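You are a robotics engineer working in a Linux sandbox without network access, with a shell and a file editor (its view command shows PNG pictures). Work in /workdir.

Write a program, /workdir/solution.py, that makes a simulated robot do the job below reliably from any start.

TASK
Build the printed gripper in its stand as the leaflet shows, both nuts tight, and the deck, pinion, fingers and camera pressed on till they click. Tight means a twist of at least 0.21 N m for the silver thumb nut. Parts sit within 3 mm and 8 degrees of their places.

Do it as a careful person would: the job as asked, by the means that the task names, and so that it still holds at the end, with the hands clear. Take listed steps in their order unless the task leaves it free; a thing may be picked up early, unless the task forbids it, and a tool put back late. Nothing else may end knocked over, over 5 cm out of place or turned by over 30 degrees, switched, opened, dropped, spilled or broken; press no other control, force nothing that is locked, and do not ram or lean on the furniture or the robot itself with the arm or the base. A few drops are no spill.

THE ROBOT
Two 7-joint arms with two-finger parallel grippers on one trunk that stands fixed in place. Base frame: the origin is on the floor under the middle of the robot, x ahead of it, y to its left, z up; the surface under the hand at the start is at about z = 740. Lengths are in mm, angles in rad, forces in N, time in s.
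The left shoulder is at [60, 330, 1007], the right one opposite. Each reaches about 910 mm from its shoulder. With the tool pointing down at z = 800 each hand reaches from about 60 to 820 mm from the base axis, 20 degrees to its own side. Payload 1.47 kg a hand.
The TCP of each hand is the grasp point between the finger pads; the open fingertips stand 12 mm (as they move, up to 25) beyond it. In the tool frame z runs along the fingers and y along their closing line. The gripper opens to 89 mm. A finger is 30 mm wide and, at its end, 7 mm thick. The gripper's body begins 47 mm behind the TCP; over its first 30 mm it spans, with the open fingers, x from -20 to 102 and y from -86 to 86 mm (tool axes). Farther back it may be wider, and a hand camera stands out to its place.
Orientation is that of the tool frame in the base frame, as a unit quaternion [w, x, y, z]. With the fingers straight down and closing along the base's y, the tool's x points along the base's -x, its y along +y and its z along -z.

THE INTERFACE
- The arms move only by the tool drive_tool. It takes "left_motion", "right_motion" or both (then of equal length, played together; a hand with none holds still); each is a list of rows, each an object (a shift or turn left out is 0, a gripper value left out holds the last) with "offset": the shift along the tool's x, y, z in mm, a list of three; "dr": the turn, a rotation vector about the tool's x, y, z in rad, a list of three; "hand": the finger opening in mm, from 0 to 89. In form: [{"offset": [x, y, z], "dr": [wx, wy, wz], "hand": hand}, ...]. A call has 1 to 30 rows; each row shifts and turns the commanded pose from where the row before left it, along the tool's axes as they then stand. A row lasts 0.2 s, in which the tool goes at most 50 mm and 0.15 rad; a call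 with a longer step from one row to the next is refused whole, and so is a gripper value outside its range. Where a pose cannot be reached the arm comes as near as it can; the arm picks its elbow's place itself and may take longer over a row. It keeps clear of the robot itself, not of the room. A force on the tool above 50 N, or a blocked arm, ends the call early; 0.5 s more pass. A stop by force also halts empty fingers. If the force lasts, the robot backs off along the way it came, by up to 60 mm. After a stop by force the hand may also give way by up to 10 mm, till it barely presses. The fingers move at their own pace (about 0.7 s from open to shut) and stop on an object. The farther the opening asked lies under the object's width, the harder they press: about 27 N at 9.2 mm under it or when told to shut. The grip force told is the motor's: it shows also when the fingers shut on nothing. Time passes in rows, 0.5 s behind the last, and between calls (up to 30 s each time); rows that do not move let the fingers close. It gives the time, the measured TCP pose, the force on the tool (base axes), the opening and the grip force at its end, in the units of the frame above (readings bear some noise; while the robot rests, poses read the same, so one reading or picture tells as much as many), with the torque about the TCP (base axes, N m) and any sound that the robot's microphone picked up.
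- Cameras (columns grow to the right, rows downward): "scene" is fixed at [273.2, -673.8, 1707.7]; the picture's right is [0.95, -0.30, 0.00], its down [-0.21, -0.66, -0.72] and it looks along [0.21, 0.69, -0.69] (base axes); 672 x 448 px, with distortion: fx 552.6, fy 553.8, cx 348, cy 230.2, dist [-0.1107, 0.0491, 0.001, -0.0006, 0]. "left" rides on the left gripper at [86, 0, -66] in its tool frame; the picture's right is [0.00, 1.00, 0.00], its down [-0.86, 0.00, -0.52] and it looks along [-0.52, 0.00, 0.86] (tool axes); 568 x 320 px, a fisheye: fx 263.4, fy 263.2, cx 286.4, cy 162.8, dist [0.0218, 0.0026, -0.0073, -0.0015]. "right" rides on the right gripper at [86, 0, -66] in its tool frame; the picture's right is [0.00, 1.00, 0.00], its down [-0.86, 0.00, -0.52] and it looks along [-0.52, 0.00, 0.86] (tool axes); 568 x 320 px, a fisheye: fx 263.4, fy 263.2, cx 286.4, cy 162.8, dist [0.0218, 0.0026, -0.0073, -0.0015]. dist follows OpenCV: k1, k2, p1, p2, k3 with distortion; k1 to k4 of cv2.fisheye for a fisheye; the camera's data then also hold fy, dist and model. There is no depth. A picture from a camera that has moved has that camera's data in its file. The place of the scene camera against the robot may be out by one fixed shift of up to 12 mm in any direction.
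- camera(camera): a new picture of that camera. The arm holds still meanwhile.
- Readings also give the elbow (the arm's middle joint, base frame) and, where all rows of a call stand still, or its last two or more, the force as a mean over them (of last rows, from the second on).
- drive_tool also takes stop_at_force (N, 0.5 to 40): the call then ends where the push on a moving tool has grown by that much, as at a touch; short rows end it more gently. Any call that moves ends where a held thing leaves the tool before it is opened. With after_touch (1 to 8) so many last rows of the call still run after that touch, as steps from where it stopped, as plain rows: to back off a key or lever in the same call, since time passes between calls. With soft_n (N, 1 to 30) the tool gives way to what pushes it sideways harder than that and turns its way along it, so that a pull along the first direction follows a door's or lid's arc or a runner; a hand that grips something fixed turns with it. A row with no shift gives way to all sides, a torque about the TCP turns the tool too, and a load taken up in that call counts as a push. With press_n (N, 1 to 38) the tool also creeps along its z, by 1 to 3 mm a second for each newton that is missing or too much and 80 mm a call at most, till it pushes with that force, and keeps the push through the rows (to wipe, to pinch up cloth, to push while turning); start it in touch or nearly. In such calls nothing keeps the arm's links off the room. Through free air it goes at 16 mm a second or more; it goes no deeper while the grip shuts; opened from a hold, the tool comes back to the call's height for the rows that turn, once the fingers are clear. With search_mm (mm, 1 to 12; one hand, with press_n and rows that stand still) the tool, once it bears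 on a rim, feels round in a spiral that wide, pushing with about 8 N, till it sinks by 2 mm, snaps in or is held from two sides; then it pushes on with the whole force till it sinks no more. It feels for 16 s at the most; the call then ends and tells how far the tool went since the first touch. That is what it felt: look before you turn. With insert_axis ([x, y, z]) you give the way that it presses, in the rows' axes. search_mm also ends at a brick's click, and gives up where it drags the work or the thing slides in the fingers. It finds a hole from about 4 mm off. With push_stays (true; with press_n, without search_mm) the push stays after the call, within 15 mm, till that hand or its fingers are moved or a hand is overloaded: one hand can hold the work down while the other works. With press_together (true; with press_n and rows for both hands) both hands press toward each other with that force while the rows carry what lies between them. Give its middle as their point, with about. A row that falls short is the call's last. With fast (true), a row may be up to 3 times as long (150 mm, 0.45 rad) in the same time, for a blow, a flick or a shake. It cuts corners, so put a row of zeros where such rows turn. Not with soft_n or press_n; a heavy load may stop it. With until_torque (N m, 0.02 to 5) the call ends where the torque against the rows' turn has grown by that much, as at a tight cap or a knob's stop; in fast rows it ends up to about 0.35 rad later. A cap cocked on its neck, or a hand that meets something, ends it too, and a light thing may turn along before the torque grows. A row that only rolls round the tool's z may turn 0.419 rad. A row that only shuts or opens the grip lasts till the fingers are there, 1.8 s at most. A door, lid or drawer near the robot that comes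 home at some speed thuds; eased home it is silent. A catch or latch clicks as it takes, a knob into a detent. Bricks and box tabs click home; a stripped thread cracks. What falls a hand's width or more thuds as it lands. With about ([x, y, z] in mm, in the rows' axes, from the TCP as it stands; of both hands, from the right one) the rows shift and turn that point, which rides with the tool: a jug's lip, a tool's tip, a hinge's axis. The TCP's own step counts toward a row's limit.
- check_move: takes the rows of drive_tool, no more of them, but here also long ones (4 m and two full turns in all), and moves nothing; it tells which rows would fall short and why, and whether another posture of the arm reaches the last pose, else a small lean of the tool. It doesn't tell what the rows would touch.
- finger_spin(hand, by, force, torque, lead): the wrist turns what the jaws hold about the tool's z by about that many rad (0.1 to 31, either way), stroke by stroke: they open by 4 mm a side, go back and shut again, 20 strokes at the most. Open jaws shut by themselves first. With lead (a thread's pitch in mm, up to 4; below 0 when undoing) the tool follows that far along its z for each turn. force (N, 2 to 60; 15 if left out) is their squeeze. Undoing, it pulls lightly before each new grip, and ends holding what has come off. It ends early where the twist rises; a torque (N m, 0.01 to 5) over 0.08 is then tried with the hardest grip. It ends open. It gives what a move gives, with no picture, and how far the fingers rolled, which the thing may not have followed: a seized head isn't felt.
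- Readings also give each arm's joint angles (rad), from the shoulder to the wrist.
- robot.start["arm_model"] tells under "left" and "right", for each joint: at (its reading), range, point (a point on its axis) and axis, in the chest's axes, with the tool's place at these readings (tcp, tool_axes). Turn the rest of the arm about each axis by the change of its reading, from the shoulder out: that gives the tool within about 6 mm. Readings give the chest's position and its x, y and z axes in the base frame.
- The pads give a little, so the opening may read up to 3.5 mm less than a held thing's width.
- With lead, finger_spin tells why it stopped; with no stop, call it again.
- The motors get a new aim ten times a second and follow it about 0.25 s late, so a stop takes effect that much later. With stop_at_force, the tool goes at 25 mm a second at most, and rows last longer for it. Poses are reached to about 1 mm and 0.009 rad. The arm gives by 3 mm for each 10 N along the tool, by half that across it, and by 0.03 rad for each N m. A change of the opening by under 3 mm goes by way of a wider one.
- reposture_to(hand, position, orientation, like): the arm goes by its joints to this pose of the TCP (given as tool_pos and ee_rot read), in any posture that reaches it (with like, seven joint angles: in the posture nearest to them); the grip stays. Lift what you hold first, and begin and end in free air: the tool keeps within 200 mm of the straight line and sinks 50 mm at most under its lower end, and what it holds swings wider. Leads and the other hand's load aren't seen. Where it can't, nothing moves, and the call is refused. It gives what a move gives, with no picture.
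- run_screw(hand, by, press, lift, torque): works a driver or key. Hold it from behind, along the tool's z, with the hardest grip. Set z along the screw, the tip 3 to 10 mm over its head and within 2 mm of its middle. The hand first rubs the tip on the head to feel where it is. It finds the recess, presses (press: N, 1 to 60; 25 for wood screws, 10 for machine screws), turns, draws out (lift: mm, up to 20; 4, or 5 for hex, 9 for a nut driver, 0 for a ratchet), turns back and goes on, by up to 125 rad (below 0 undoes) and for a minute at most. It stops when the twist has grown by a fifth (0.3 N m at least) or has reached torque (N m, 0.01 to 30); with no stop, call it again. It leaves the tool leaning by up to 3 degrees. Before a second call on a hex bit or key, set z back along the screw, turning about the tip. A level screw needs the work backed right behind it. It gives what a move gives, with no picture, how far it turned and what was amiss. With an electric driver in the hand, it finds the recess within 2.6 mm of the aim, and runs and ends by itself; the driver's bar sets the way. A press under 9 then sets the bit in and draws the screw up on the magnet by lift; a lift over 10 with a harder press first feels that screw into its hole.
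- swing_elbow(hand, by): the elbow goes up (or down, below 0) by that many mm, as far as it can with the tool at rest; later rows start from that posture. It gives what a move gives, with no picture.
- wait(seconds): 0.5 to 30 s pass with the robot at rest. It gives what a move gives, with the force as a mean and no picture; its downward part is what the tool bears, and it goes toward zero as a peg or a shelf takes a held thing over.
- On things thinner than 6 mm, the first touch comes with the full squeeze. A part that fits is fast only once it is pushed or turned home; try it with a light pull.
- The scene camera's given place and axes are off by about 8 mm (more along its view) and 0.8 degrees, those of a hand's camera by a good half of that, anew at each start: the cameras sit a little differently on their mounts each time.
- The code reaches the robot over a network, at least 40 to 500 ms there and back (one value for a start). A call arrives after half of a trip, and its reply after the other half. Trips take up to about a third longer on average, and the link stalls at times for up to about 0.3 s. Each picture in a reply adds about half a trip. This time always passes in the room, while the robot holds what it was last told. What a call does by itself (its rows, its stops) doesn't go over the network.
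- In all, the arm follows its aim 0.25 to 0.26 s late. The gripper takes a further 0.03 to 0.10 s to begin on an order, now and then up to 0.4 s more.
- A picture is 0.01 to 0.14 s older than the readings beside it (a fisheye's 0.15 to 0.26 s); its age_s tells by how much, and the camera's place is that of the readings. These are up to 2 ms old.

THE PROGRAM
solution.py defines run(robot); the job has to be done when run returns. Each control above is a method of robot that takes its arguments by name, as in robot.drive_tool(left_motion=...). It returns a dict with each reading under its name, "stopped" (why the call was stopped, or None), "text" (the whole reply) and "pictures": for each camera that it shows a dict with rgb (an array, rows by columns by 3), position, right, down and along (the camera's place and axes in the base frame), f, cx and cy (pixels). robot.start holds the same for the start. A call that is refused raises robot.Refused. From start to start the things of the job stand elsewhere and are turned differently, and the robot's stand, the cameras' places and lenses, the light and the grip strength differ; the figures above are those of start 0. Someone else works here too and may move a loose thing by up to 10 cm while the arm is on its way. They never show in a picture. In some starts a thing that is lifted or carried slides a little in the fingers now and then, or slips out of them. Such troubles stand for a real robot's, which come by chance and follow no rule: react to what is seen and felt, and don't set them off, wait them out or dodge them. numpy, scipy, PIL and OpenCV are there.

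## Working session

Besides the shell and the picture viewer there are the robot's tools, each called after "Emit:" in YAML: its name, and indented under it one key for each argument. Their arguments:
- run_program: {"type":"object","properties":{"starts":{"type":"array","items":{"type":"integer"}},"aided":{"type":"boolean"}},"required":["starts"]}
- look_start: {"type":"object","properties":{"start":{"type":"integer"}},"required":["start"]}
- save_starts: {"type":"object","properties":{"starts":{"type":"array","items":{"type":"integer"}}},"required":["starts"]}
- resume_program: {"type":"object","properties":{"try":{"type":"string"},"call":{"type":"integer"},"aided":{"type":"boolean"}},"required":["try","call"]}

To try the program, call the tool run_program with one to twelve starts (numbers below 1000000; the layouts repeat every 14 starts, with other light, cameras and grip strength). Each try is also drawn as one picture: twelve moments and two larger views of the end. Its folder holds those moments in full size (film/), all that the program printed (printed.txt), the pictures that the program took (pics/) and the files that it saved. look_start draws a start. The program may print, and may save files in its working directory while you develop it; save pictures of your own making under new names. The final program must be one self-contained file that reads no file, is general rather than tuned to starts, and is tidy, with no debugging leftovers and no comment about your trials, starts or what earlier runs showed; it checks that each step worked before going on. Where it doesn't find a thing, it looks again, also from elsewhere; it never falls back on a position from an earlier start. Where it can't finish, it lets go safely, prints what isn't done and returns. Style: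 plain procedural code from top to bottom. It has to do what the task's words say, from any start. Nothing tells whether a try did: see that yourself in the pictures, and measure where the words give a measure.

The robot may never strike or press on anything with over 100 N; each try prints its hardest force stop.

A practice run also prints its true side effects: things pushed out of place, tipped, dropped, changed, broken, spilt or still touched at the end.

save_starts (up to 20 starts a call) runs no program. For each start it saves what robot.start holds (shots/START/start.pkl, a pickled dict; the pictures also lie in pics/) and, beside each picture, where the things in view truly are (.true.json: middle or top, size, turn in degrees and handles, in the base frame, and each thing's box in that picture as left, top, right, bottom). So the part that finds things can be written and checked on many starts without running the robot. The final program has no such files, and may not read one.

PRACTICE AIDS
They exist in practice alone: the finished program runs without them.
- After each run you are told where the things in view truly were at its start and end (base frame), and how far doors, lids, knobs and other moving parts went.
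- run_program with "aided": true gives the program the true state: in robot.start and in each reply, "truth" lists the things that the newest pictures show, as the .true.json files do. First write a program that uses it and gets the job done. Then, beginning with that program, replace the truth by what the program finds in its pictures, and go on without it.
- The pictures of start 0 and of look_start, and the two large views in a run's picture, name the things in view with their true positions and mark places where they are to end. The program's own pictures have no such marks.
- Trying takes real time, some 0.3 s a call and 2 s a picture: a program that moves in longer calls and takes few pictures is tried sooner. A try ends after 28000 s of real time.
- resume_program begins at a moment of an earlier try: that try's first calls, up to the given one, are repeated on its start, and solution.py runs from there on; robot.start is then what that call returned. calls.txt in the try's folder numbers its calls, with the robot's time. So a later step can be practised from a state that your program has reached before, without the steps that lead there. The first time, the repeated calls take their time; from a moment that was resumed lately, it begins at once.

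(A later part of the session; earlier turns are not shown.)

```bash
cd /workdir; ls; wc -l src/*.py dev/*.py
```

```text
__pycache__
dev
pics
runs
shots
solution.py
src
start0
tmp
    72 src/10_head.py
   138 src/20_shapes.py
    96 src/25_arms.py
   138 src/30_vision.py
   215 src/35_find.py
   121 src/40_travel.py
   119 src/45_survey.py
   218 src/50_handling.py
   136 src/60_build.py
    21 dev/arm.py
    23 dev/c1.py
    15 dev/c2.py
    17 dev/c3.py
    10 dev/c4.py
    14 dev/c5.py
    19 dev/c6.py
    27 dev/c7.py
    31 dev/dims.py
    12 dev/e1.py
    39 dev/e2.py
    45 dev/e3.py
    15 dev/f1.py
    11 dev/f2.py
    19 dev/f3.py
    19 dev/f4.py
    23 dev/f5.py
    40 dev/f6.py
   128 dev/fitdev.py
    40 dev/geo.py
    49 dev/hooks.py
    55 dev/models0.py
     8 dev/ortho.py
    49 dev/rt.py
    12 dev/sheet.py
    19 dev/v.py
    23 dev/x1.py
    16 dev/x2.py
    85 dev/xlib.py
  2137 total
```

```bash
cd /workdir; cat src/10_head.py src/20_shapes.py src/25_arms.py
```

```text
"""Builds the printed gripper in its stand, step by step as the leaflet shows.

Every part is found by fitting its shape to the edges in the hand cameras' pictures.
The left hand puts the parts in from straight above. A part that it cannot take like
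that is first set down in front of the stand, by either hand.

Poses are 4 x 4 matrices. Lengths are in mm, angles in degrees, joint angles in rad.
"""
import functools
import itertools

import cv2
import numpy as np
from scipy import ndimage, optimize
from scipy.spatial.transform import Rotation

HANDS = ("left", "right")
W = {}  # the robot, its last readings and all that is known of the table


class Trouble(Exception):
    """A step did not work."""


# ---------------------------------------------------------------- poses

def shift(x=0.0, y=0.0, z=0.0):
    T = np.eye(4)
    T[:3, 3] = x, y, z
    return T


def turn(x=0.0, y=0.0, z=0.0):
    T = np.eye(4)
    T[:3, :3] = cv2.Rodrigues(np.radians([x, y, z]))[0]
    return T


def nudge(v):
    return shift(*v[:3]) @ turn(*v[3:6])


def inv(T):
    return np.linalg.inv(T)


def apply(T, points):
    return np.asarray(points, float) @ T[:3, :3].T + T[:3, 3]


def rotvec(T):
    return np.degrees(Rotation.from_matrix(T[:3, :3]).as_rotvec())


def wrap(angle, period=360.0):
    return (angle + period / 2) % period - period / 2


def heading(T):
    return np.degrees(np.arctan2(T[1, 0], T[0, 0]))


def lean(T):
    return np.degrees(np.arccos(np.clip(T[2, 2], -1, 1)))


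def apart(A, B):
    return np.hypot(*(A[:2, 3] - B[:2, 3]))


DOWN = turn(y=180)


# ---------------------------------------------------------------- shapes

def rect(x0, x1, y0, y1):
    return np.array([[x0, y0], [x1, y0], [x1, y1], [x0, y1]], float)


def circle(r, x=0.0, n=20):
    a = np.arange(n) * 2 * np.pi / n
    return np.c_[x + r * np.cos(a), r * np.sin(a)]


def rounded(hx, hy, r, n=3):
    corners = []
    for k, (sx, sy) in enumerate([(1, 1), (-1, 1), (-1, -1), (1, -1)]):
        a = (k + np.arange(n + 1) / n) * np.pi / 2
        corners.append(np.c_[sx * (hx - r) + r * np.cos(a), sy * (hy - r) + r * np.sin(a)])
    return np.vstack(corners)


def level(outline, z):
    return np.c_[np.asarray(outline, float), np.full(len(outline), float(z))]


def prism(outline, z0, z1, top=None):
    return np.stack([level(outline, z0), level(outline if top is None else top, z1)])


def box(x0, x1, y0, y1, z0, z1, taper=0.0):
    return prism(rect(x0, x1, y0, y1), z0, z1, rect(x0 + taper, x1 - taper, y0 + taper, y1 - taper))


def faces(solid):
    """The normals and offsets of a convex solid's faces: sides, bottom, top."""
    low, high = solid
    normals = np.cross(np.roll(low, -1, 0) - low, high - low)
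    normals = np.vstack([normals / np.linalg.norm(normals, axis=1, keepdims=True), [0, 0, -1], [0, 0, 1]])
    return normals, np.sum(normals * np.vstack([low, low[:1], high[:1]]), axis=1)


def within(hulls, points, margin=0.0):
    return np.any([np.all(points @ n.T <= d + margin, axis=-1) for n, d in hulls], axis=0)


def shape(solids, marks=(), step=1.5):
    """Convex solids and outlines drawn on them, with points along their edges and over their skin."""
    hulls = [faces(s) for s in solids]
    lines = [(a, b, (0, 0, 1), (0, 0, 1)) for m in marks for a, b in zip(m, np.roll(m, -1, 0))]
    skin = []
    for (low, high), (n, _) in zip(solids, hulls):
        for i in range(len(low)):
            lines += [(low[i - 1], low[i], n[:-2][i - 1], n[-2]), (high[i - 1], high[i], n[:-2][i - 1], n[-1]),
                      (low[i], high[i], n[i], n[:-2][i - 1])]
        lo, hi = low.min(0), np.maximum(low.max(0), high.max(0))
        grid = np.stack(np.meshgrid(*[np.linspace(a + 0.6, b - 0.6, 2 + int((b - a) / (2.5 * step)))
                                      for a, b in zip(lo, hi)]), -1).reshape(-1, 3)
        skin.append(grid[within([faces((low, high))], grid) & ~within([faces((low, high))], grid, -2.5)])
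    lines = np.array(lines, float)
    length = np.linalg.norm(lines[:, 1] - lines[:, 0], axis=1)
    counts = np.maximum(1, np.round(length / step)).astype(int)
    start, end, n1, n2 = np.repeat(lines, counts, 0).transpose(1, 0, 2)
    points = start + np.concatenate([(np.arange(k) + 0.5) / k for k in counts])[:, None] * (end - start)
    along = (end - start) / np.repeat(length, counts)[:, None]
    a = (np.arange(24)[:, None] + 0.5) * np.pi / 12
    ring = n1[:, None] * np.cos(a) + np.cross(along, n1)[:, None] * np.sin(a)
    filled = within(hulls, points[:, None] + 0.2 * ring).mean(1)
    drawn = np.all(n1 == n2, axis=1)
    smooth = (np.sum(n1 * n2, axis=1) > 0.85) & ~drawn
    keep = drawn | (filled < 0.47) | (smooth & (filled < 0.55))
    corners = np.vstack([s.reshape(-1, 3) for s in solids])
    return dict(solids=solids, hulls=hulls, corners=corners, skin=np.vstack(skin), points=points[keep],
                along=along[keep], n1=n1[keep], n2=n2[keep], smooth=smooth[keep], drawn=drawn[keep],
                middle=(corners.min(0) + corners.max(0)) / 2, size=np.ptp(corners, axis=0))


def part_shapes():
    """Each part as it sits in the gripper, its origin under its middle. x is to the right, y to the back."""
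    pocket = [[-28.8, -22.8], [18.9, -22.8], [28.8, -12.9], [28.8, 22.8], [-28.8, 22.8]]
    key = [[18.9, -22.8], [28.8, -22.8], [28.8, -12.9]]
    keyed_wall = [[18.4, -22], [18.6, -22], [28, -12.6], [28, 22], [18.4, 22]]
    channel = np.array([[-46.5, -23.3], [28.3, -23.3], [28.3, -9.8], [15.9, -9.8], [15.9, 9.8], [46.5, 9.8]])
    slot = rect(13.3, 46.9, 14.1, 23.3)
    tooth = level([[9.1, -1.85], [13.9, -0.35], [13.9, 0.35], [9.1, 1.85]], 0)
    rack_tooth = np.array([[-2.35, -1.8], [-0.55, -6.3], [0.55, -6.3], [2.35, -1.8]])
    return dict(
        stand=shape([box(-49.7, 49.7, -41.7, 41.7, 0, 8), box(49.7, 71.8, -11.7, 11.7, 0, 4.5),
                     box(-71.8, -49.7, -11.7, 11.7, 0, 4.5), box(-36, 36, -30, -22.8, 8, 16), box(-36, 36, 22.8, 30, 8, 16),
                     box(-36, -28.8, -22.8, 22.8, 8, 16), box(28.8, 36, -22.8, 22.8, 8, 16), prism(key, 8, 16)],
                    [level(pocket, 8), level(rect(-36, 36, -30, 30), 8)], 2.5),
        case=shape([box(-18.4, 18.4, -22, 22, 0, 5), box(-18.4, 18.4, -22, -18.1, 5, 10),
                    box(-18.4, 18.4, 18.1, 22, 5, 10), box(-28, -18.4, -22, 22, 0, 42), prism(keyed_wall, 0, 42),
                    box(20.2, 26.2, -3, 3, 42, 46.3), box(20.2, 26.2, -3, 3, 46.3, 47.4, 1),
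                    box(-26.2, -20.2, -7, 7, 42, 46.3), box(-26.2, -20.2, -7, 7, 46.3, 47.4, 1)], step=2),
        motor=shape([prism(rounded(17.6, 17.6, 4, 1), 0, 34), prism(circle(11), 34, 36),
                     prism(circle(2.5, n=12), 36, 60)], step=2),
        deck=shape([prism(rounded(84, 27, 6.4), 0, 18.8), box(-11, 11, -48, -27, 0, 15.5),
                    box(-23, 23, 27, 42.5, 0, 15.5), prism(circle(2.9, 74, 12), 18.8, 30),
                    prism(circle(2.9, -74, 12), 18.8, 30)],
                   [level(np.vstack([channel, -channel]), 18.8), level(rect(-6.3, 6.3, -44.4, -31.8), 15.5),
                    level(rect(-18.3, 18.3, 35.5, 37.5), 15.5)], 2.5),
        pinion=shape([prism(circle(9.6), 0, 9.6), prism(circle(8.1), 9.6, 21)]
                     + [prism(apply(turn(z=30 * k), tooth)[:, :2], 0, 9.6) for k in range(12)],
                     [level(circle(2.75, n=12), 21)]),
        rack=shape([box(-27, 27, -1.8, 6.5, 0, 10.3), box(15.3, 27, -1.7, 6.5, 10.3, 36.3),
                    box(15.3, 27, -1.7, 6.5, 36.3, 38, 1.3)]
                   + [prism(rack_tooth + [-24.6 + 2 * np.pi * k, 0], 0, 10.3) for k in range(8)]),
        cover=shape([prism(rounded(84, 27, 6.6), 0, 5)],
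                    [level(m, 5) for m in (slot, -slot, circle(8.65), circle(3.3, 74, 12), circle(3.3, -74, 12))], 2),
        nut=shape([prism(circle(7.5), 0, 12.7), prism(circle(13.6), 12.7, 22.8)], [level(circle(3.5, n=12), 22.8)]),
        finger=shape([box(-13, 13, -17.5, 17.5, 0, 18.8), box(-13, -3.2, -17.5, -1.7, 18.8, 56.5),
                      box(-13, -3.2, -17.5, -1.7, 56.5, 58, 1.5)]),
        tip=shape([box(-8.4, 8.4, -11.35, 11.35, 0, 23.2), box(-8.4, 8.4, -11.35, 11.35, 23.2, 25, 1.5)]),
        board=shape([box(-18, 18, -0.8, 0.8, 0, 40), box(-11, 11, -6.5, 6.5, 21.8, 37.6)]),
        mast=shape([box(-6, 6, -6, 6, 0, 50), prism(circle(3.85, n=16), 50, 57.8),
                    prism(circle(3.85, n=16), 57.8, 59, circle(2.8, n=16))]),
        camera=shape([prism(circle(13), 0, 18.3), prism(circle(13), 18.3, 20, circle(12)), prism(circle(6.8), 20, 25.6)]),
        block=shape([box(-52.5, 52.5, -18, 18, 0, 12)], step=2.5),
        rest=shape([box(-55, 55, -16, 16, 0, 14)], step=2.5))


SHAPES = part_shapes()


def fingertip(opening):
    """How far the fingertips stand beyond the TCP."""
    return -25.0 + 50.0 * np.sqrt(1 - ((opening - 22.0) / 100.0) ** 2)


def hand_solids(opening):
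    """The fingers and the gripper's body in the tool frame."""
    y, z = opening / 2, fingertip(opening)
    solids = [box(-29, 29, -52, 52, -75, -44), box(-38, 38, -52, 52, -185, -75), box(-57, -30, -25, 25, -119, -79),
              box(72, 109, -14, 14, -98, -61), box(30, 75, -6, 6, -122, -80)]
    for x, y0, y1, z0, z1 in ((16, 0, 6.7, -39, 0), (9, 6.7, 12.5, -39, -9), (15, 0, 15, -70, -39),
                              (8, 15, 30, -72, -48), (8, 30, 50, -85, -57)):
        solids += [box(-x, x, y + y0, y + y1, z + z0, z + z1), box(-x, x, -y - y1, -y - y0, z + z0, z + z1)]
    return solids


# ---------------------------------------------------------------- the arms

def command(name, **arguments):
    """Calls one of the robot's controls and keeps its readings."""
    try:
        W["read"] = getattr(W["robot"], name)(**arguments)
    except W["robot"].Refused as refusal:
        raise Trouble(f"{name} was refused: {refusal}")
    return W["read"]


def tool_pose(hand):
    T = shift(*W["read"][hand + "_tool_pos"])
    T[:3, :3] = Rotation.from_quat(np.roll(W["read"][hand + "_ee_rot"], -1)).as_matrix()
    return T


def opening_of(hand):
    return W["read"][hand + "_grip_width"]


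def joints_of(hand):
    return np.array(W["read"][hand + "_joint angles"], float)


def shoulder(hand):
    return np.add(W["arms"][hand]["point"][0], W["chest"])


def forward(hand, q):
    """The tool's pose at these joint angles, and a point and the direction of each joint's axis."""
    model, R, t = W["arms"][hand], np.eye(3), W["chest"]
    points, axes = np.array(model["point"], float), np.array(model["axis"], float)
    for i in range(7):
        step = cv2.Rodrigues(axes[i] * (q[i] - model["at"][i]))[0]
        points[i], axes[i], t = R @ points[i] + t, R @ axes[i], R @ (points[i] - step @ points[i]) + t
        R = R @ step
    T = shift(*R @ model["tcp"] + t)
    T[:3, :3] = R @ np.transpose(model["tool_axes"])
    return T, points, axes


def posture(hand, T):
    """Joint angles that reach T with the elbow up and some room to spare, or None."""
    side = -1 if hand == "left" else 1
    out = T[:3, 3] - 250 * T[:3, 2] - shoulder(hand)
    if np.linalg.norm(out) > 735:
        return None
    bearing = np.degrees(np.arctan2(out[1], out[0]))
    upright = T @ DOWN
    twist = np.degrees(np.arctan2(upright[1, 0] - upright[0, 1], upright[0, 0] + upright[1, 1]))
    q = np.array([side * np.radians(bearing), 0.4, 0, 1.6, 0, 1.1, -side * np.radians(wrap(twist - 180 - bearing))])
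    low, high = np.transpose(W["arms"][hand]["range"]) + [[0.1], [-0.1]]
    low[3], low[2], high[2] = 0.6, 0, 0
    for _ in range(40):
        now, points, axes = forward(hand, q)
        error = np.r_[T[:3, 3] - now[:3, 3], 300 * cv2.Rodrigues(T[:3, :3] @ now[:3, :3].T)[0][:, 0]]
        if np.linalg.norm(error) < 1:
            return q
        J = np.r_[np.cross(axes, now[:3, 3] - points).T, 300 * axes.T] * (high > low)
        step = J.T @ np.linalg.solve(J @ J.T + 100 * np.eye(6), error)
        q = np.clip(q + step * min(1, 0.4 / np.abs(step).max()), low, high)
    return None


def rows_through(hand, poses, step):
    """The rows that take the tool straight from pose to pose, at most step mm in each."""
    rows, now = [], tool_pose(hand)
    for T in poses:
        spin = np.radians(rotvec(inv(now) @ T))
        way = T[:3, 3] - now[:3, 3]
        n = int(max(np.linalg.norm(way) / step, np.linalg.norm(spin) / 0.08)) + 1
        for i in range(n):
            axes = now[:3, :3] @ cv2.Rodrigues(spin * i / n)[0]
            rows.append(dict(offset=(axes.T @ way / n).tolist(), dr=(spin / n).tolist()))
        now = T
    return rows


def move(hand, *poses, step=20.0, rest=0, **options):
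    """Moves the tool in straight lines and rests for some rows. Returns why it was stopped, or None."""
    rows = rows_through(hand, poses, step) + [dict(offset=[0, 0, 0])] * rest
    for first in range(0, len(rows), 30):
        stopped = command("drive_tool", **{hand + "_motion": rows[first:first + 30]}, **options)["stopped"]
        if stopped:
            return stopped
    return None


def set_grip(hand, opening):
    command("drive_tool", **{hand + "_motion": [dict(hand=float(np.clip(opening, 0, 89)))]})


def raised(T, by):
    return shift(z=by) @ T
```

```bash
cd /workdir; cat src/30_vision.py src/35_find.py
```

```text
# ---------------------------------------------------------------- pictures

def as_view(hand, picture):
    """A hand camera's picture, with the camera's nominal pose and the tool's pose."""
    u, _, vt = np.linalg.svd(np.array([picture[k] for k in ("right", "down", "along")], float).T)
    nominal = shift(*picture["position"])
    nominal[:3, :3] = u @ vt
    rgb = picture["rgb"].astype(np.float32)
    W["mount"].setdefault(hand, inv(tool_pose(hand)) @ nominal)
    return dict(hand=hand, nominal=nominal, tool=nominal @ inv(W["mount"][hand]), opening=opening_of(hand), rgb=rgb,
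                tone=np.sqrt(rgb * 255), focal=np.array([picture["f"], picture["fy"]]),
                centre=np.array([picture["cx"], picture["cy"]]), dist=np.array(picture["dist"], float))


def camera_pose(view):
    return view["nominal"] @ W["camera_error"][view["hand"]]


def pixels(view, points):
    """Where points in the camera's frame show in its fisheye picture."""
    r = np.hypot(points[..., 0], points[..., 1]) + 1e-9
    angle = np.minimum(np.arctan2(r, points[..., 2]), 1.5)
    scale = angle * np.polyval(np.r_[view["dist"][::-1], 1], angle * angle) / r
    return points[..., :2] * scale[..., None] * view["focal"] + view["centre"]


def in_picture(view, uv, border=4):
    h, w = view["rgb"].shape[:2]
    return ((np.abs(uv[..., 0] - w / 2) < w / 2 - border) & (np.abs(uv[..., 1] - h / 2) < h / 2 - border)
            & (np.linalg.norm((uv - view["centre"]) / view["focal"], axis=-1) < 1.0))


def sample(image, uv):
    """The image's values at the given pixels, which may be in an array of any shape."""
    flat = uv.reshape(-1, 2).astype(np.float32)
    padded = np.resize(flat, (len(flat) // 1000 + 1, 1000, 2))
    values = cv2.remap(image, padded, None, cv2.INTER_LINEAR, borderMode=cv2.BORDER_REPLICATE)
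    return values.reshape((-1,) + image.shape[2:])[:len(flat)].reshape(uv.shape[:-1] + image.shape[2:])


def hidden(hulls, points, eye, margin=-0.05):
    """Which points have one of the convex hulls between them and the eye."""
    rays = eye - points
    covered = np.zeros(len(points), bool)
    for normals, offsets in hulls:
        rate = rays @ normals.T
        t = (offsets + margin - points @ normals.T) / np.where(np.abs(rate) < 1e-9, 1e-9, rate)
        covered |= np.maximum(np.where(rate < 0, t, -1).max(1), 1e-3) < np.where(rate >= 0, t, 1).min(1)
    return covered


def behind(view, T, points, others=()):
    """Which points of a thing at T are out of the picture, or behind the fingers or other things."""
    eye, world = camera_pose(view)[:3, 3], apply(T, points)
    covered = ~in_picture(view, pixels(view, apply(inv(camera_pose(view)), world)))
    if "fingers" not in view:
        view["fingers"] = [faces(s) for s in hand_solids(view["opening"])[5:]]
    back = inv(view["tool"])
    covered |= hidden(view["fingers"], apply(back, world), apply(back, eye), 0.8)
    for kind, U in others:
        back, other = inv(U), SHAPES[kind]
        local, local_eye = apply(back, world), apply(back, eye)
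        ray = local.mean(0) - local_eye
        miss = np.linalg.norm(np.cross(other["middle"] - local_eye, ray)) / np.linalg.norm(ray)
        if miss < (np.linalg.norm(other["size"]) + np.linalg.norm(np.ptp(local, axis=0))) / 2:
            covered |= hidden(other["hulls"], local, local_eye, -0.3)
    return covered


def visible_edges(kind, T, view, others=(), every=1):
    """Points on the part's edges that the view shows, and the edges' directions, in the part's frame."""
    s = SHAPES[kind]
    eye = apply(inv(T), camera_pose(view)[:3, 3])
    facing1, facing2 = (np.sum((eye - s["points"]) * s[n], axis=1) > 0 for n in ("n1", "n2"))
    k = np.flatnonzero(np.where(s["smooth"], facing1 != facing2, facing1 | facing2))[::every]
    k = k[~hidden(s["hulls"], s["points"][k], eye)]
    k = k[~behind(view, T, s["points"][k], others)] if len(k) else k
    return s["points"][k], s["along"][k]


def edge_pixels(view, to_camera, points, along):
    """The pixels of edge points and the edges' normals in the picture."""
    uv = pixels(view, apply(to_camera, points))
    tangent = pixels(view, apply(to_camera, points + 0.1 * along)) - uv
    return uv, tangent[:, ::-1] * [1, -1] / (np.linalg.norm(tangent, axis=1, keepdims=True) + 1e-9)


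def nearest_edges(view, uv, normals, spread):
    """How far along each normal the likeliest edge of the picture lies, and its contrast."""
    s = np.arange(-2 * spread - 1, 2 * spread + 1.01, 0.5)
    across = uv[:, None] + s[:, None] * normals[:, None]
    side = normals[:, None, ::-1] * [1, -1]
    profile = sum(sample(view["tone"], across + k * side) for k in (-1, 0, 1)) / 3
    slope = np.linalg.norm(profile[:, 2:] - profile[:, :-2], axis=2)
    peak = (slope[:, 1:-1] >= slope[:, 2:]) & (slope[:, 1:-1] > slope[:, :-2])
    merit = np.sqrt(slope[:, 1:-1]) * peak * np.exp(-0.5 * (s[2:-2] / spread) ** 2)
    i, k = np.arange(len(uv)), merit.argmax(1) + 1
    a, b, c = slope[i, k - 1], slope[i, k], slope[i, k + 1]
    return s[k + 1] + 0.25 * (a - c) / np.minimum(a - 2 * b + c, -1e-6), b * (merit.max(1) > 0)


def fit_edges(sights, frames, sigma, spreads):
    """Finds the parameters, each near 0 within its sigma, that put model edges on the pictures' edges.

    sights lists (view, points, along); frames(parameters) gives each one's pose in its camera.
    Returns the parameters and the share of the points that have an edge under them.
    """
    x, sigma = np.zeros(len(sigma)), np.asarray(sigma, float)
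    free = np.flatnonzero(sigma)
    support = [np.zeros(1)]
    for spread in spreads:
        H, g, support = np.diag(sigma[free] ** -2.0), -x[free] / sigma[free] ** 2, [np.zeros(1)]
        now, varied = frames(x), [frames(x + 0.01 * np.eye(len(x))[j]) for j in free]
        for i, (view, points, along) in enumerate(sights):
            if len(points) == 0:
                continue
            uv, normals = edge_pixels(view, now[i], points, along)
            miss, contrast = nearest_edges(view, uv, normals, spread)
            weight = np.clip((contrast - 2) / 15, 0, 1) / (1 + (2 * miss / spread) ** 2) ** 2
            J = np.array([np.sum((pixels(view, apply(f[i], points)) - uv) * normals, axis=1) / 0.01 for f in varied])
            H, g = H + (J * weight) @ J.T, g + J @ (weight * miss)
            support.append(np.clip((contrast - 2) / 6, 0, 1) * np.exp(-0.5 * (miss / 0.7) ** 2))
        x[free] += np.linalg.solve(H, g)
    return x, np.concatenate(support).mean()


def refine(kind, T, views, sigma=(5, 5, 0, 0, 0, 10), others=(), spreads=(3, 2, 1.5, 1, 1), axes=None):
    """Fits a part's pose near T. sigma holds its freedom along and about the axes (the base's, if none)."""
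    pivot = shift(*apply(T, SHAPES[kind]["middle"]))
    if axes is not None:
        pivot[:3, :3] = axes[:3, :3]
    rest = inv(pivot) @ T
    sights = [(v,) + visible_edges(kind, T, v, others) for v in views]
    cameras = [inv(camera_pose(v)) @ pivot for v in views]
    x, support = fit_edges(sights, lambda x: [c @ nudge(x) @ rest for c in cameras], sigma, spreads)
    return pivot @ nudge(x) @ rest, support


# ---------------------------------------------------------------- finding things

# Tints are log(red / green) and log(blue / green), less those of the table's wood.
TINTS = dict(rack=(0.44, -0.58), pinion=(0.0, -0.9), camera=(0.11, 0.7), finger=(0.83, 0.07), mast=(-1.0, 0.25),
             board=(-0.8, -0.19), deck=(-1.0, 0.66))
GREY = np.array([-0.17, 0.25])
# The range of log brightness of the grey things, less that of the wood.
GREYS = dict(tip=(-9, -0.65), case=(-1.5, 0.0), motor=(-9, 9), nut=(-0.6, 9), cover=(0.05, 9), stand=(-9, 9),
             block=(-9, -0.4))
COUNTS = dict(case=1, motor=1, deck=1, pinion=1, rack=2, cover=1, nut=2, finger=2, tip=2, board=1, mast=1, camera=1,
              block=1)
# The turn about its upright axis after which a part looks the same (0 for a round one).
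PERIODS = dict(motor=90, pinion=30, cover=180, nut=0, tip=180, board=180, mast=90, camera=0, block=180,
               stand=180)
REST_HEIGHT, SOCKET_HEIGHT = 14.3, 4.0  # of the cover on its rest and of the mast in its block


def ramp(x, x0, x1):
    return np.clip((x - x0) / (x1 - x0), 0, 1)


def tints(view):
    """The picture's tints and brightness, relative to the wood's."""
    if "tints" not in view:
        log = np.log(cv2.GaussianBlur(view["rgb"], (0, 0), 0.6) + 6)
        tint, light = log[..., [0, 2]] - log[..., 1:2], log.mean(2)
        if view["hand"] not in W["wood"]:
            grid = np.mgrid[330:800:8, -150:420:8, W["table"]:W["table"] + 1].reshape(3, -1).T
            grid = grid[~behind(view, np.eye(4), grid)]
            W["wood"][view["hand"]] = np.median(sample(tint, pixels(view, apply(inv(camera_pose(view)), grid))), 0)
        tint = tint - W["wood"][view["hand"]]
        wood = np.linalg.norm(tint, axis=2) < 0.07
        view["tints"] = tint, light - np.median(light[wood] if wood.sum() > 500 else light)
    return view["tints"]


def likeness(view, kind):
    """How much each pixel has the colour of that kind of thing, from 0 to 1."""
    if ("like", kind) not in view:
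        tint, light = tints(view)
        if kind == "wood":
            like = ramp(tint @ GREY / (GREY @ GREY), 0.5, 0.3) * ramp(np.linalg.norm(tint, axis=2), 0.35, 0.2)
            like *= ramp(light, -1.3, -0.9)
        else:
            colour = np.array(TINTS.get(kind, GREY))
            share = tint @ colour / (colour @ colour)
            aside = np.abs(tint @ [colour[1], -colour[0]]) / (colour @ colour)
            if kind in TINTS:
                like = ramp(share, 0.3, 0.55) * ramp(aside / np.maximum(share, 0.3), 0.4, 0.2)
            else:
                like = np.maximum(ramp(share, 0.3, 0.55), ramp(light, -0.9, -1.3)) * ramp(share, 2.2, 1.7)
                like *= ramp(aside, 0.9, 0.55) * ramp(light, GREYS[kind][0] - 0.2, GREYS[kind][0])
                like *= ramp(light, GREYS[kind][1] + 0.2, GREYS[kind][1])
        view["like", kind] = like.astype(np.float32)
    return view["like", kind]


def silhouette(kind, T, view):
    mask = np.zeros(view["rgb"].shape[:2], np.uint8)
    to_camera = inv(camera_pose(view)) @ T
    for solid in SHAPES[kind]["solids"]:
        corners = solid.reshape(-1, 3)
        uv = pixels(view, apply(to_camera, np.vstack([corners, (corners + np.roll(corners, 1, 0)) / 2])))
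        cv2.fillConvexPoly(mask, cv2.convexHull(np.round(uv * 8).astype(np.int32)), 1, shift=3)
    return mask


def shown(kind, T, view, others=()):
    """The share of a part that is in the picture and not behind something else."""
    points = SHAPES[kind]["skin"]
    return 1 - behind(view, T, points[::1 + len(points) // 60], others).mean()


def colour_match(kind, T, view, others=()):
    """Whether the part's colour fills its outline at T and ends there."""
    like, points = likeness(view, kind), SHAPES[kind]["skin"]
    points = points[~behind(view, T, points, others)]
    if len(points) < 3:
        return 0.0
    inside = sample(like, pixels(view, apply(inv(camera_pose(view)) @ T, points))).mean()
    mask = silhouette(kind, T, view)
    ring = cv2.dilate(mask, np.ones((9, 9))) > cv2.dilate(mask, np.ones((3, 3)))
    return inside * (1 - 0.8 * like[ring].mean()) if ring.any() else 0.0


def resting_poses(kind, toppled=False):
    """The ways a part lies on the table, its middle over the origin, each with the period of its turn."""
    s = SHAPES[kind]
    if kind == "board" or (toppled and kind in ("block", "cover")):
        tilts = [] if toppled else [(turn(x=90), 360)]
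    elif toppled:
        sides = {0: 1, 30: 1, 90: 1, 180: 2}.get(PERIODS.get(kind), 4)
        tilts = [(turn(x=90) @ turn(z=90 * k), 360) for k in range(sides)] + [(turn(x=180), PERIODS.get(kind, 360))]
    else:
        tilts = [(np.eye(4), PERIODS.get(kind, 360))]
    poses = []
    for tilt, period in tilts:
        T = tilt @ shift(*-s["middle"])
        T[2, 3] -= apply(T, s["corners"])[:, 2].min()
        poses.append((T, period))
    if kind == "cover" and not toppled:
        poses.append((shift(z=REST_HEIGHT) @ poses[0][0], poses[0][1]))
    return poses


def edge_maps(view, kind, corner, size, zoom):
    """A shrunk window of the picture: its edges in 8 directions, and its likeness to the kind's colour."""
    M = np.array([[zoom, 0, -zoom * corner[0]], [0, zoom, -zoom * corner[1]]])
    tone, like = (cv2.warpAffine(cv2.GaussianBlur(image, (0, 0), 0.45 / zoom), M, (size, size),
                                 borderMode=cv2.BORDER_REPLICATE) for image in (view["tone"], likeness(view, kind)))
    gx, gy = (cv2.Sobel(tone, cv2.CV_32F, *d) / 8 for d in ((1, 0), (0, 1)))
    full = np.linalg.norm([gx, gy], axis=(0, 3)) + 1e-6
    maps = []
    for a in np.arange(8) * np.pi / 8:
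        part = np.linalg.norm(gx * np.cos(a) + gy * np.sin(a), axis=2) / full
        maps.append(cv2.GaussianBlur(ramp(full, 1.5, 10) * part ** 4, (0, 0), 0.8))
    return np.array(maps), like


def search(kind, place, radius, views, rests, others=(), turns=None):
    """The best fit of a part lying near the place in one of the resting poses: (score, pose)."""
    s = SHAPES[kind]
    extent = np.linalg.norm(s["size"]) / 2
    base = shift(place[0], place[1], W["table"])
    middle = apply(base @ rests[0][0], s["middle"])
    windows, step = [], 0.0
    for view in views:
        to_camera = inv(camera_pose(view))
        uv = pixels(view, apply(to_camera, middle + np.vstack([np.zeros(3), np.eye(3)])))
        scale = np.linalg.norm(uv[1:] - uv[0], axis=1).max()
        zoom = min(1.0, 26 / (extent * scale))
        size = int(2.6 * zoom * scale * (extent + radius)) + 12
        corner = uv[0] - size / 2 / zoom
        windows.append((view, to_camera, corner, zoom, size, (uv[1:3] - uv[0]) * zoom,
                        *edge_maps(view, kind, corner, size, zoom)))
        step += 1.4 / (zoom * scale) / len(views)
    n = int(np.ceil(radius / step))
    moves = np.mgrid[-n:n + 1, -n:n + 1].reshape(2, -1).T * step
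    skin, found = s["skin"][::1 + len(s["skin"]) // 40], []
    for index, (rest, period) in enumerate(rests):
        for angle in (np.arange(0, max(period, 1), 7.5) if turns is None else turns):
            T, score = base @ turn(z=angle) @ rest, np.zeros(len(moves))
            for view, to_camera, corner, zoom, size, jacobian, maps, like in windows:
                points, along = visible_edges(kind, T, view, others, 2)
                if len(points) < 8:
                    continue
                uv, normals = edge_pixels(view, to_camera @ T, points, along)
                bins = np.round(np.arctan2(normals[:, 1], normals[:, 0]) * 8 / np.pi).astype(int) % 8
                uv = np.vstack([uv, pixels(view, apply(to_camera @ T, skin))])
                at = np.clip((uv - corner) * zoom + (moves @ jacobian)[:, None] + 0.5, 0, size - 1).astype(int)
                u, v, k = at[..., 0], at[..., 1], len(bins)
                score += maps[bins, v[:, :k], u[:, :k]].mean(1) * (0.3 + like[v[:, k:], u[:, k:]].mean(1))
            found.append((score.max(), index, angle, shift(*moves[score.argmax()]) @ T))
    tried, best = [], (0.0, base @ rests[0][0])
    coarse = 2 / min(w[3] for w in windows)
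    for _, index, angle, T in sorted(found, key=lambda f: -f[0]):
        if len(tried) < 3 + len(rests) // 2 and all(
                i != index or abs(wrap(a - angle, max(rests[index][1], 1))) > 20 for i, a in tried):
            tried.append((index, angle))
            T, _ = refine(kind, T, views, others=others, spreads=(coarse, max(coarse / 2, 1.5)))
            best = max(best, judge(kind, T, views, others), key=lambda b: b[0])
    if kind in ("case", "deck"):  # these look nearly the same the other way round
        best = max((judge(kind, best[1] @ turn(z=a), views, others) for a in (0, 180)), key=lambda b: b[0])
    return best


def judge(kind, T, views, others=()):
    """Refines the pose of a part on the table and scores it by edges and colour: (score, pose)."""
    T, support = refine(kind, T, views, others=others, spreads=(2, 1.5, 1, 1))
    return support * np.sqrt(np.mean([colour_match(kind, T, v, others) for v in views])), T


def table_grid(z=0.0):
    return np.mgrid[240:1000:4, -400:680:4, 0:1][..., 0].transpose(1, 2, 0) + [0, 0, W["table"] + z]


def colour_map(kind, views, z):
    """The likeness to a kind's colour over the table at the height z, and how many of the views show each cell."""
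    grid, total, seen = table_grid(z), 0.0, 0.0
    for view in views:
        if "grid" not in view:
            cells = table_grid(10)[::2, ::2]
            clear = ~behind(view, np.eye(4), cells.reshape(-1, 3)).reshape(cells.shape[:2])
            view["grid"] = ndimage.binary_erosion(clear, border_value=1).repeat(2, 0).repeat(2, 1)
        local = apply(inv(camera_pose(view)), grid)
        weight = view["grid"] * (400 / np.linalg.norm(local, axis=2)) ** 2
        total, seen = total + weight * sample(likeness(view, kind), pixels(view, local)), seen + weight
    return total / np.maximum(seen, 1e-6), seen


def best_views(kind, T, views, count=2):
    """The views that show a part at T nearest and most fully."""
    merit = [shown(kind, T, v) ** 3 / np.linalg.norm(camera_pose(v)[:3, 3] - T[:3, 3]) for v in views]
    return [views[i] for i in np.argsort(merit)[::-1][:count] if merit[i] > 0.4 * max(merit)]


def candidates(kind, views, allowed, count, others=(), toppled=False):
    """Fits of a kind of part at the likeliest blobs of its colour in the allowed cells: [(score, pose)]."""
    rests = resting_poses(kind, toppled)
    if not rests:
        return []
    size = np.abs(rests[-1][0][:3, :3]) @ SHAPES[kind]["size"]
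    like, _ = colour_map(kind, views, apply(rests[-1][0], SHAPES[kind]["middle"])[2] * (1.3 if kind == "nut" else 0.8))
    width = np.sqrt(size[0] * size[1]) / 4
    blobs = ndimage.gaussian_filter(like, 0.35 * width) - 0.8 * ndimage.gaussian_filter(like, 0.9 * width)
    peaks = np.argwhere((blobs == ndimage.maximum_filter(blobs, int(width) | 1)) & (blobs > 0.03) & allowed)
    found = []
    for i, j in sorted(peaks, key=lambda p: -blobs[tuple(p)])[:count]:
        place = table_grid()[i, j]
        near = best_views(kind, shift(*place) @ rests[-1][0], views)
        if near:
            found.append(search(kind, place, 6 + 0.2 * size[:2].max(), near, rests, others))
    return found
```

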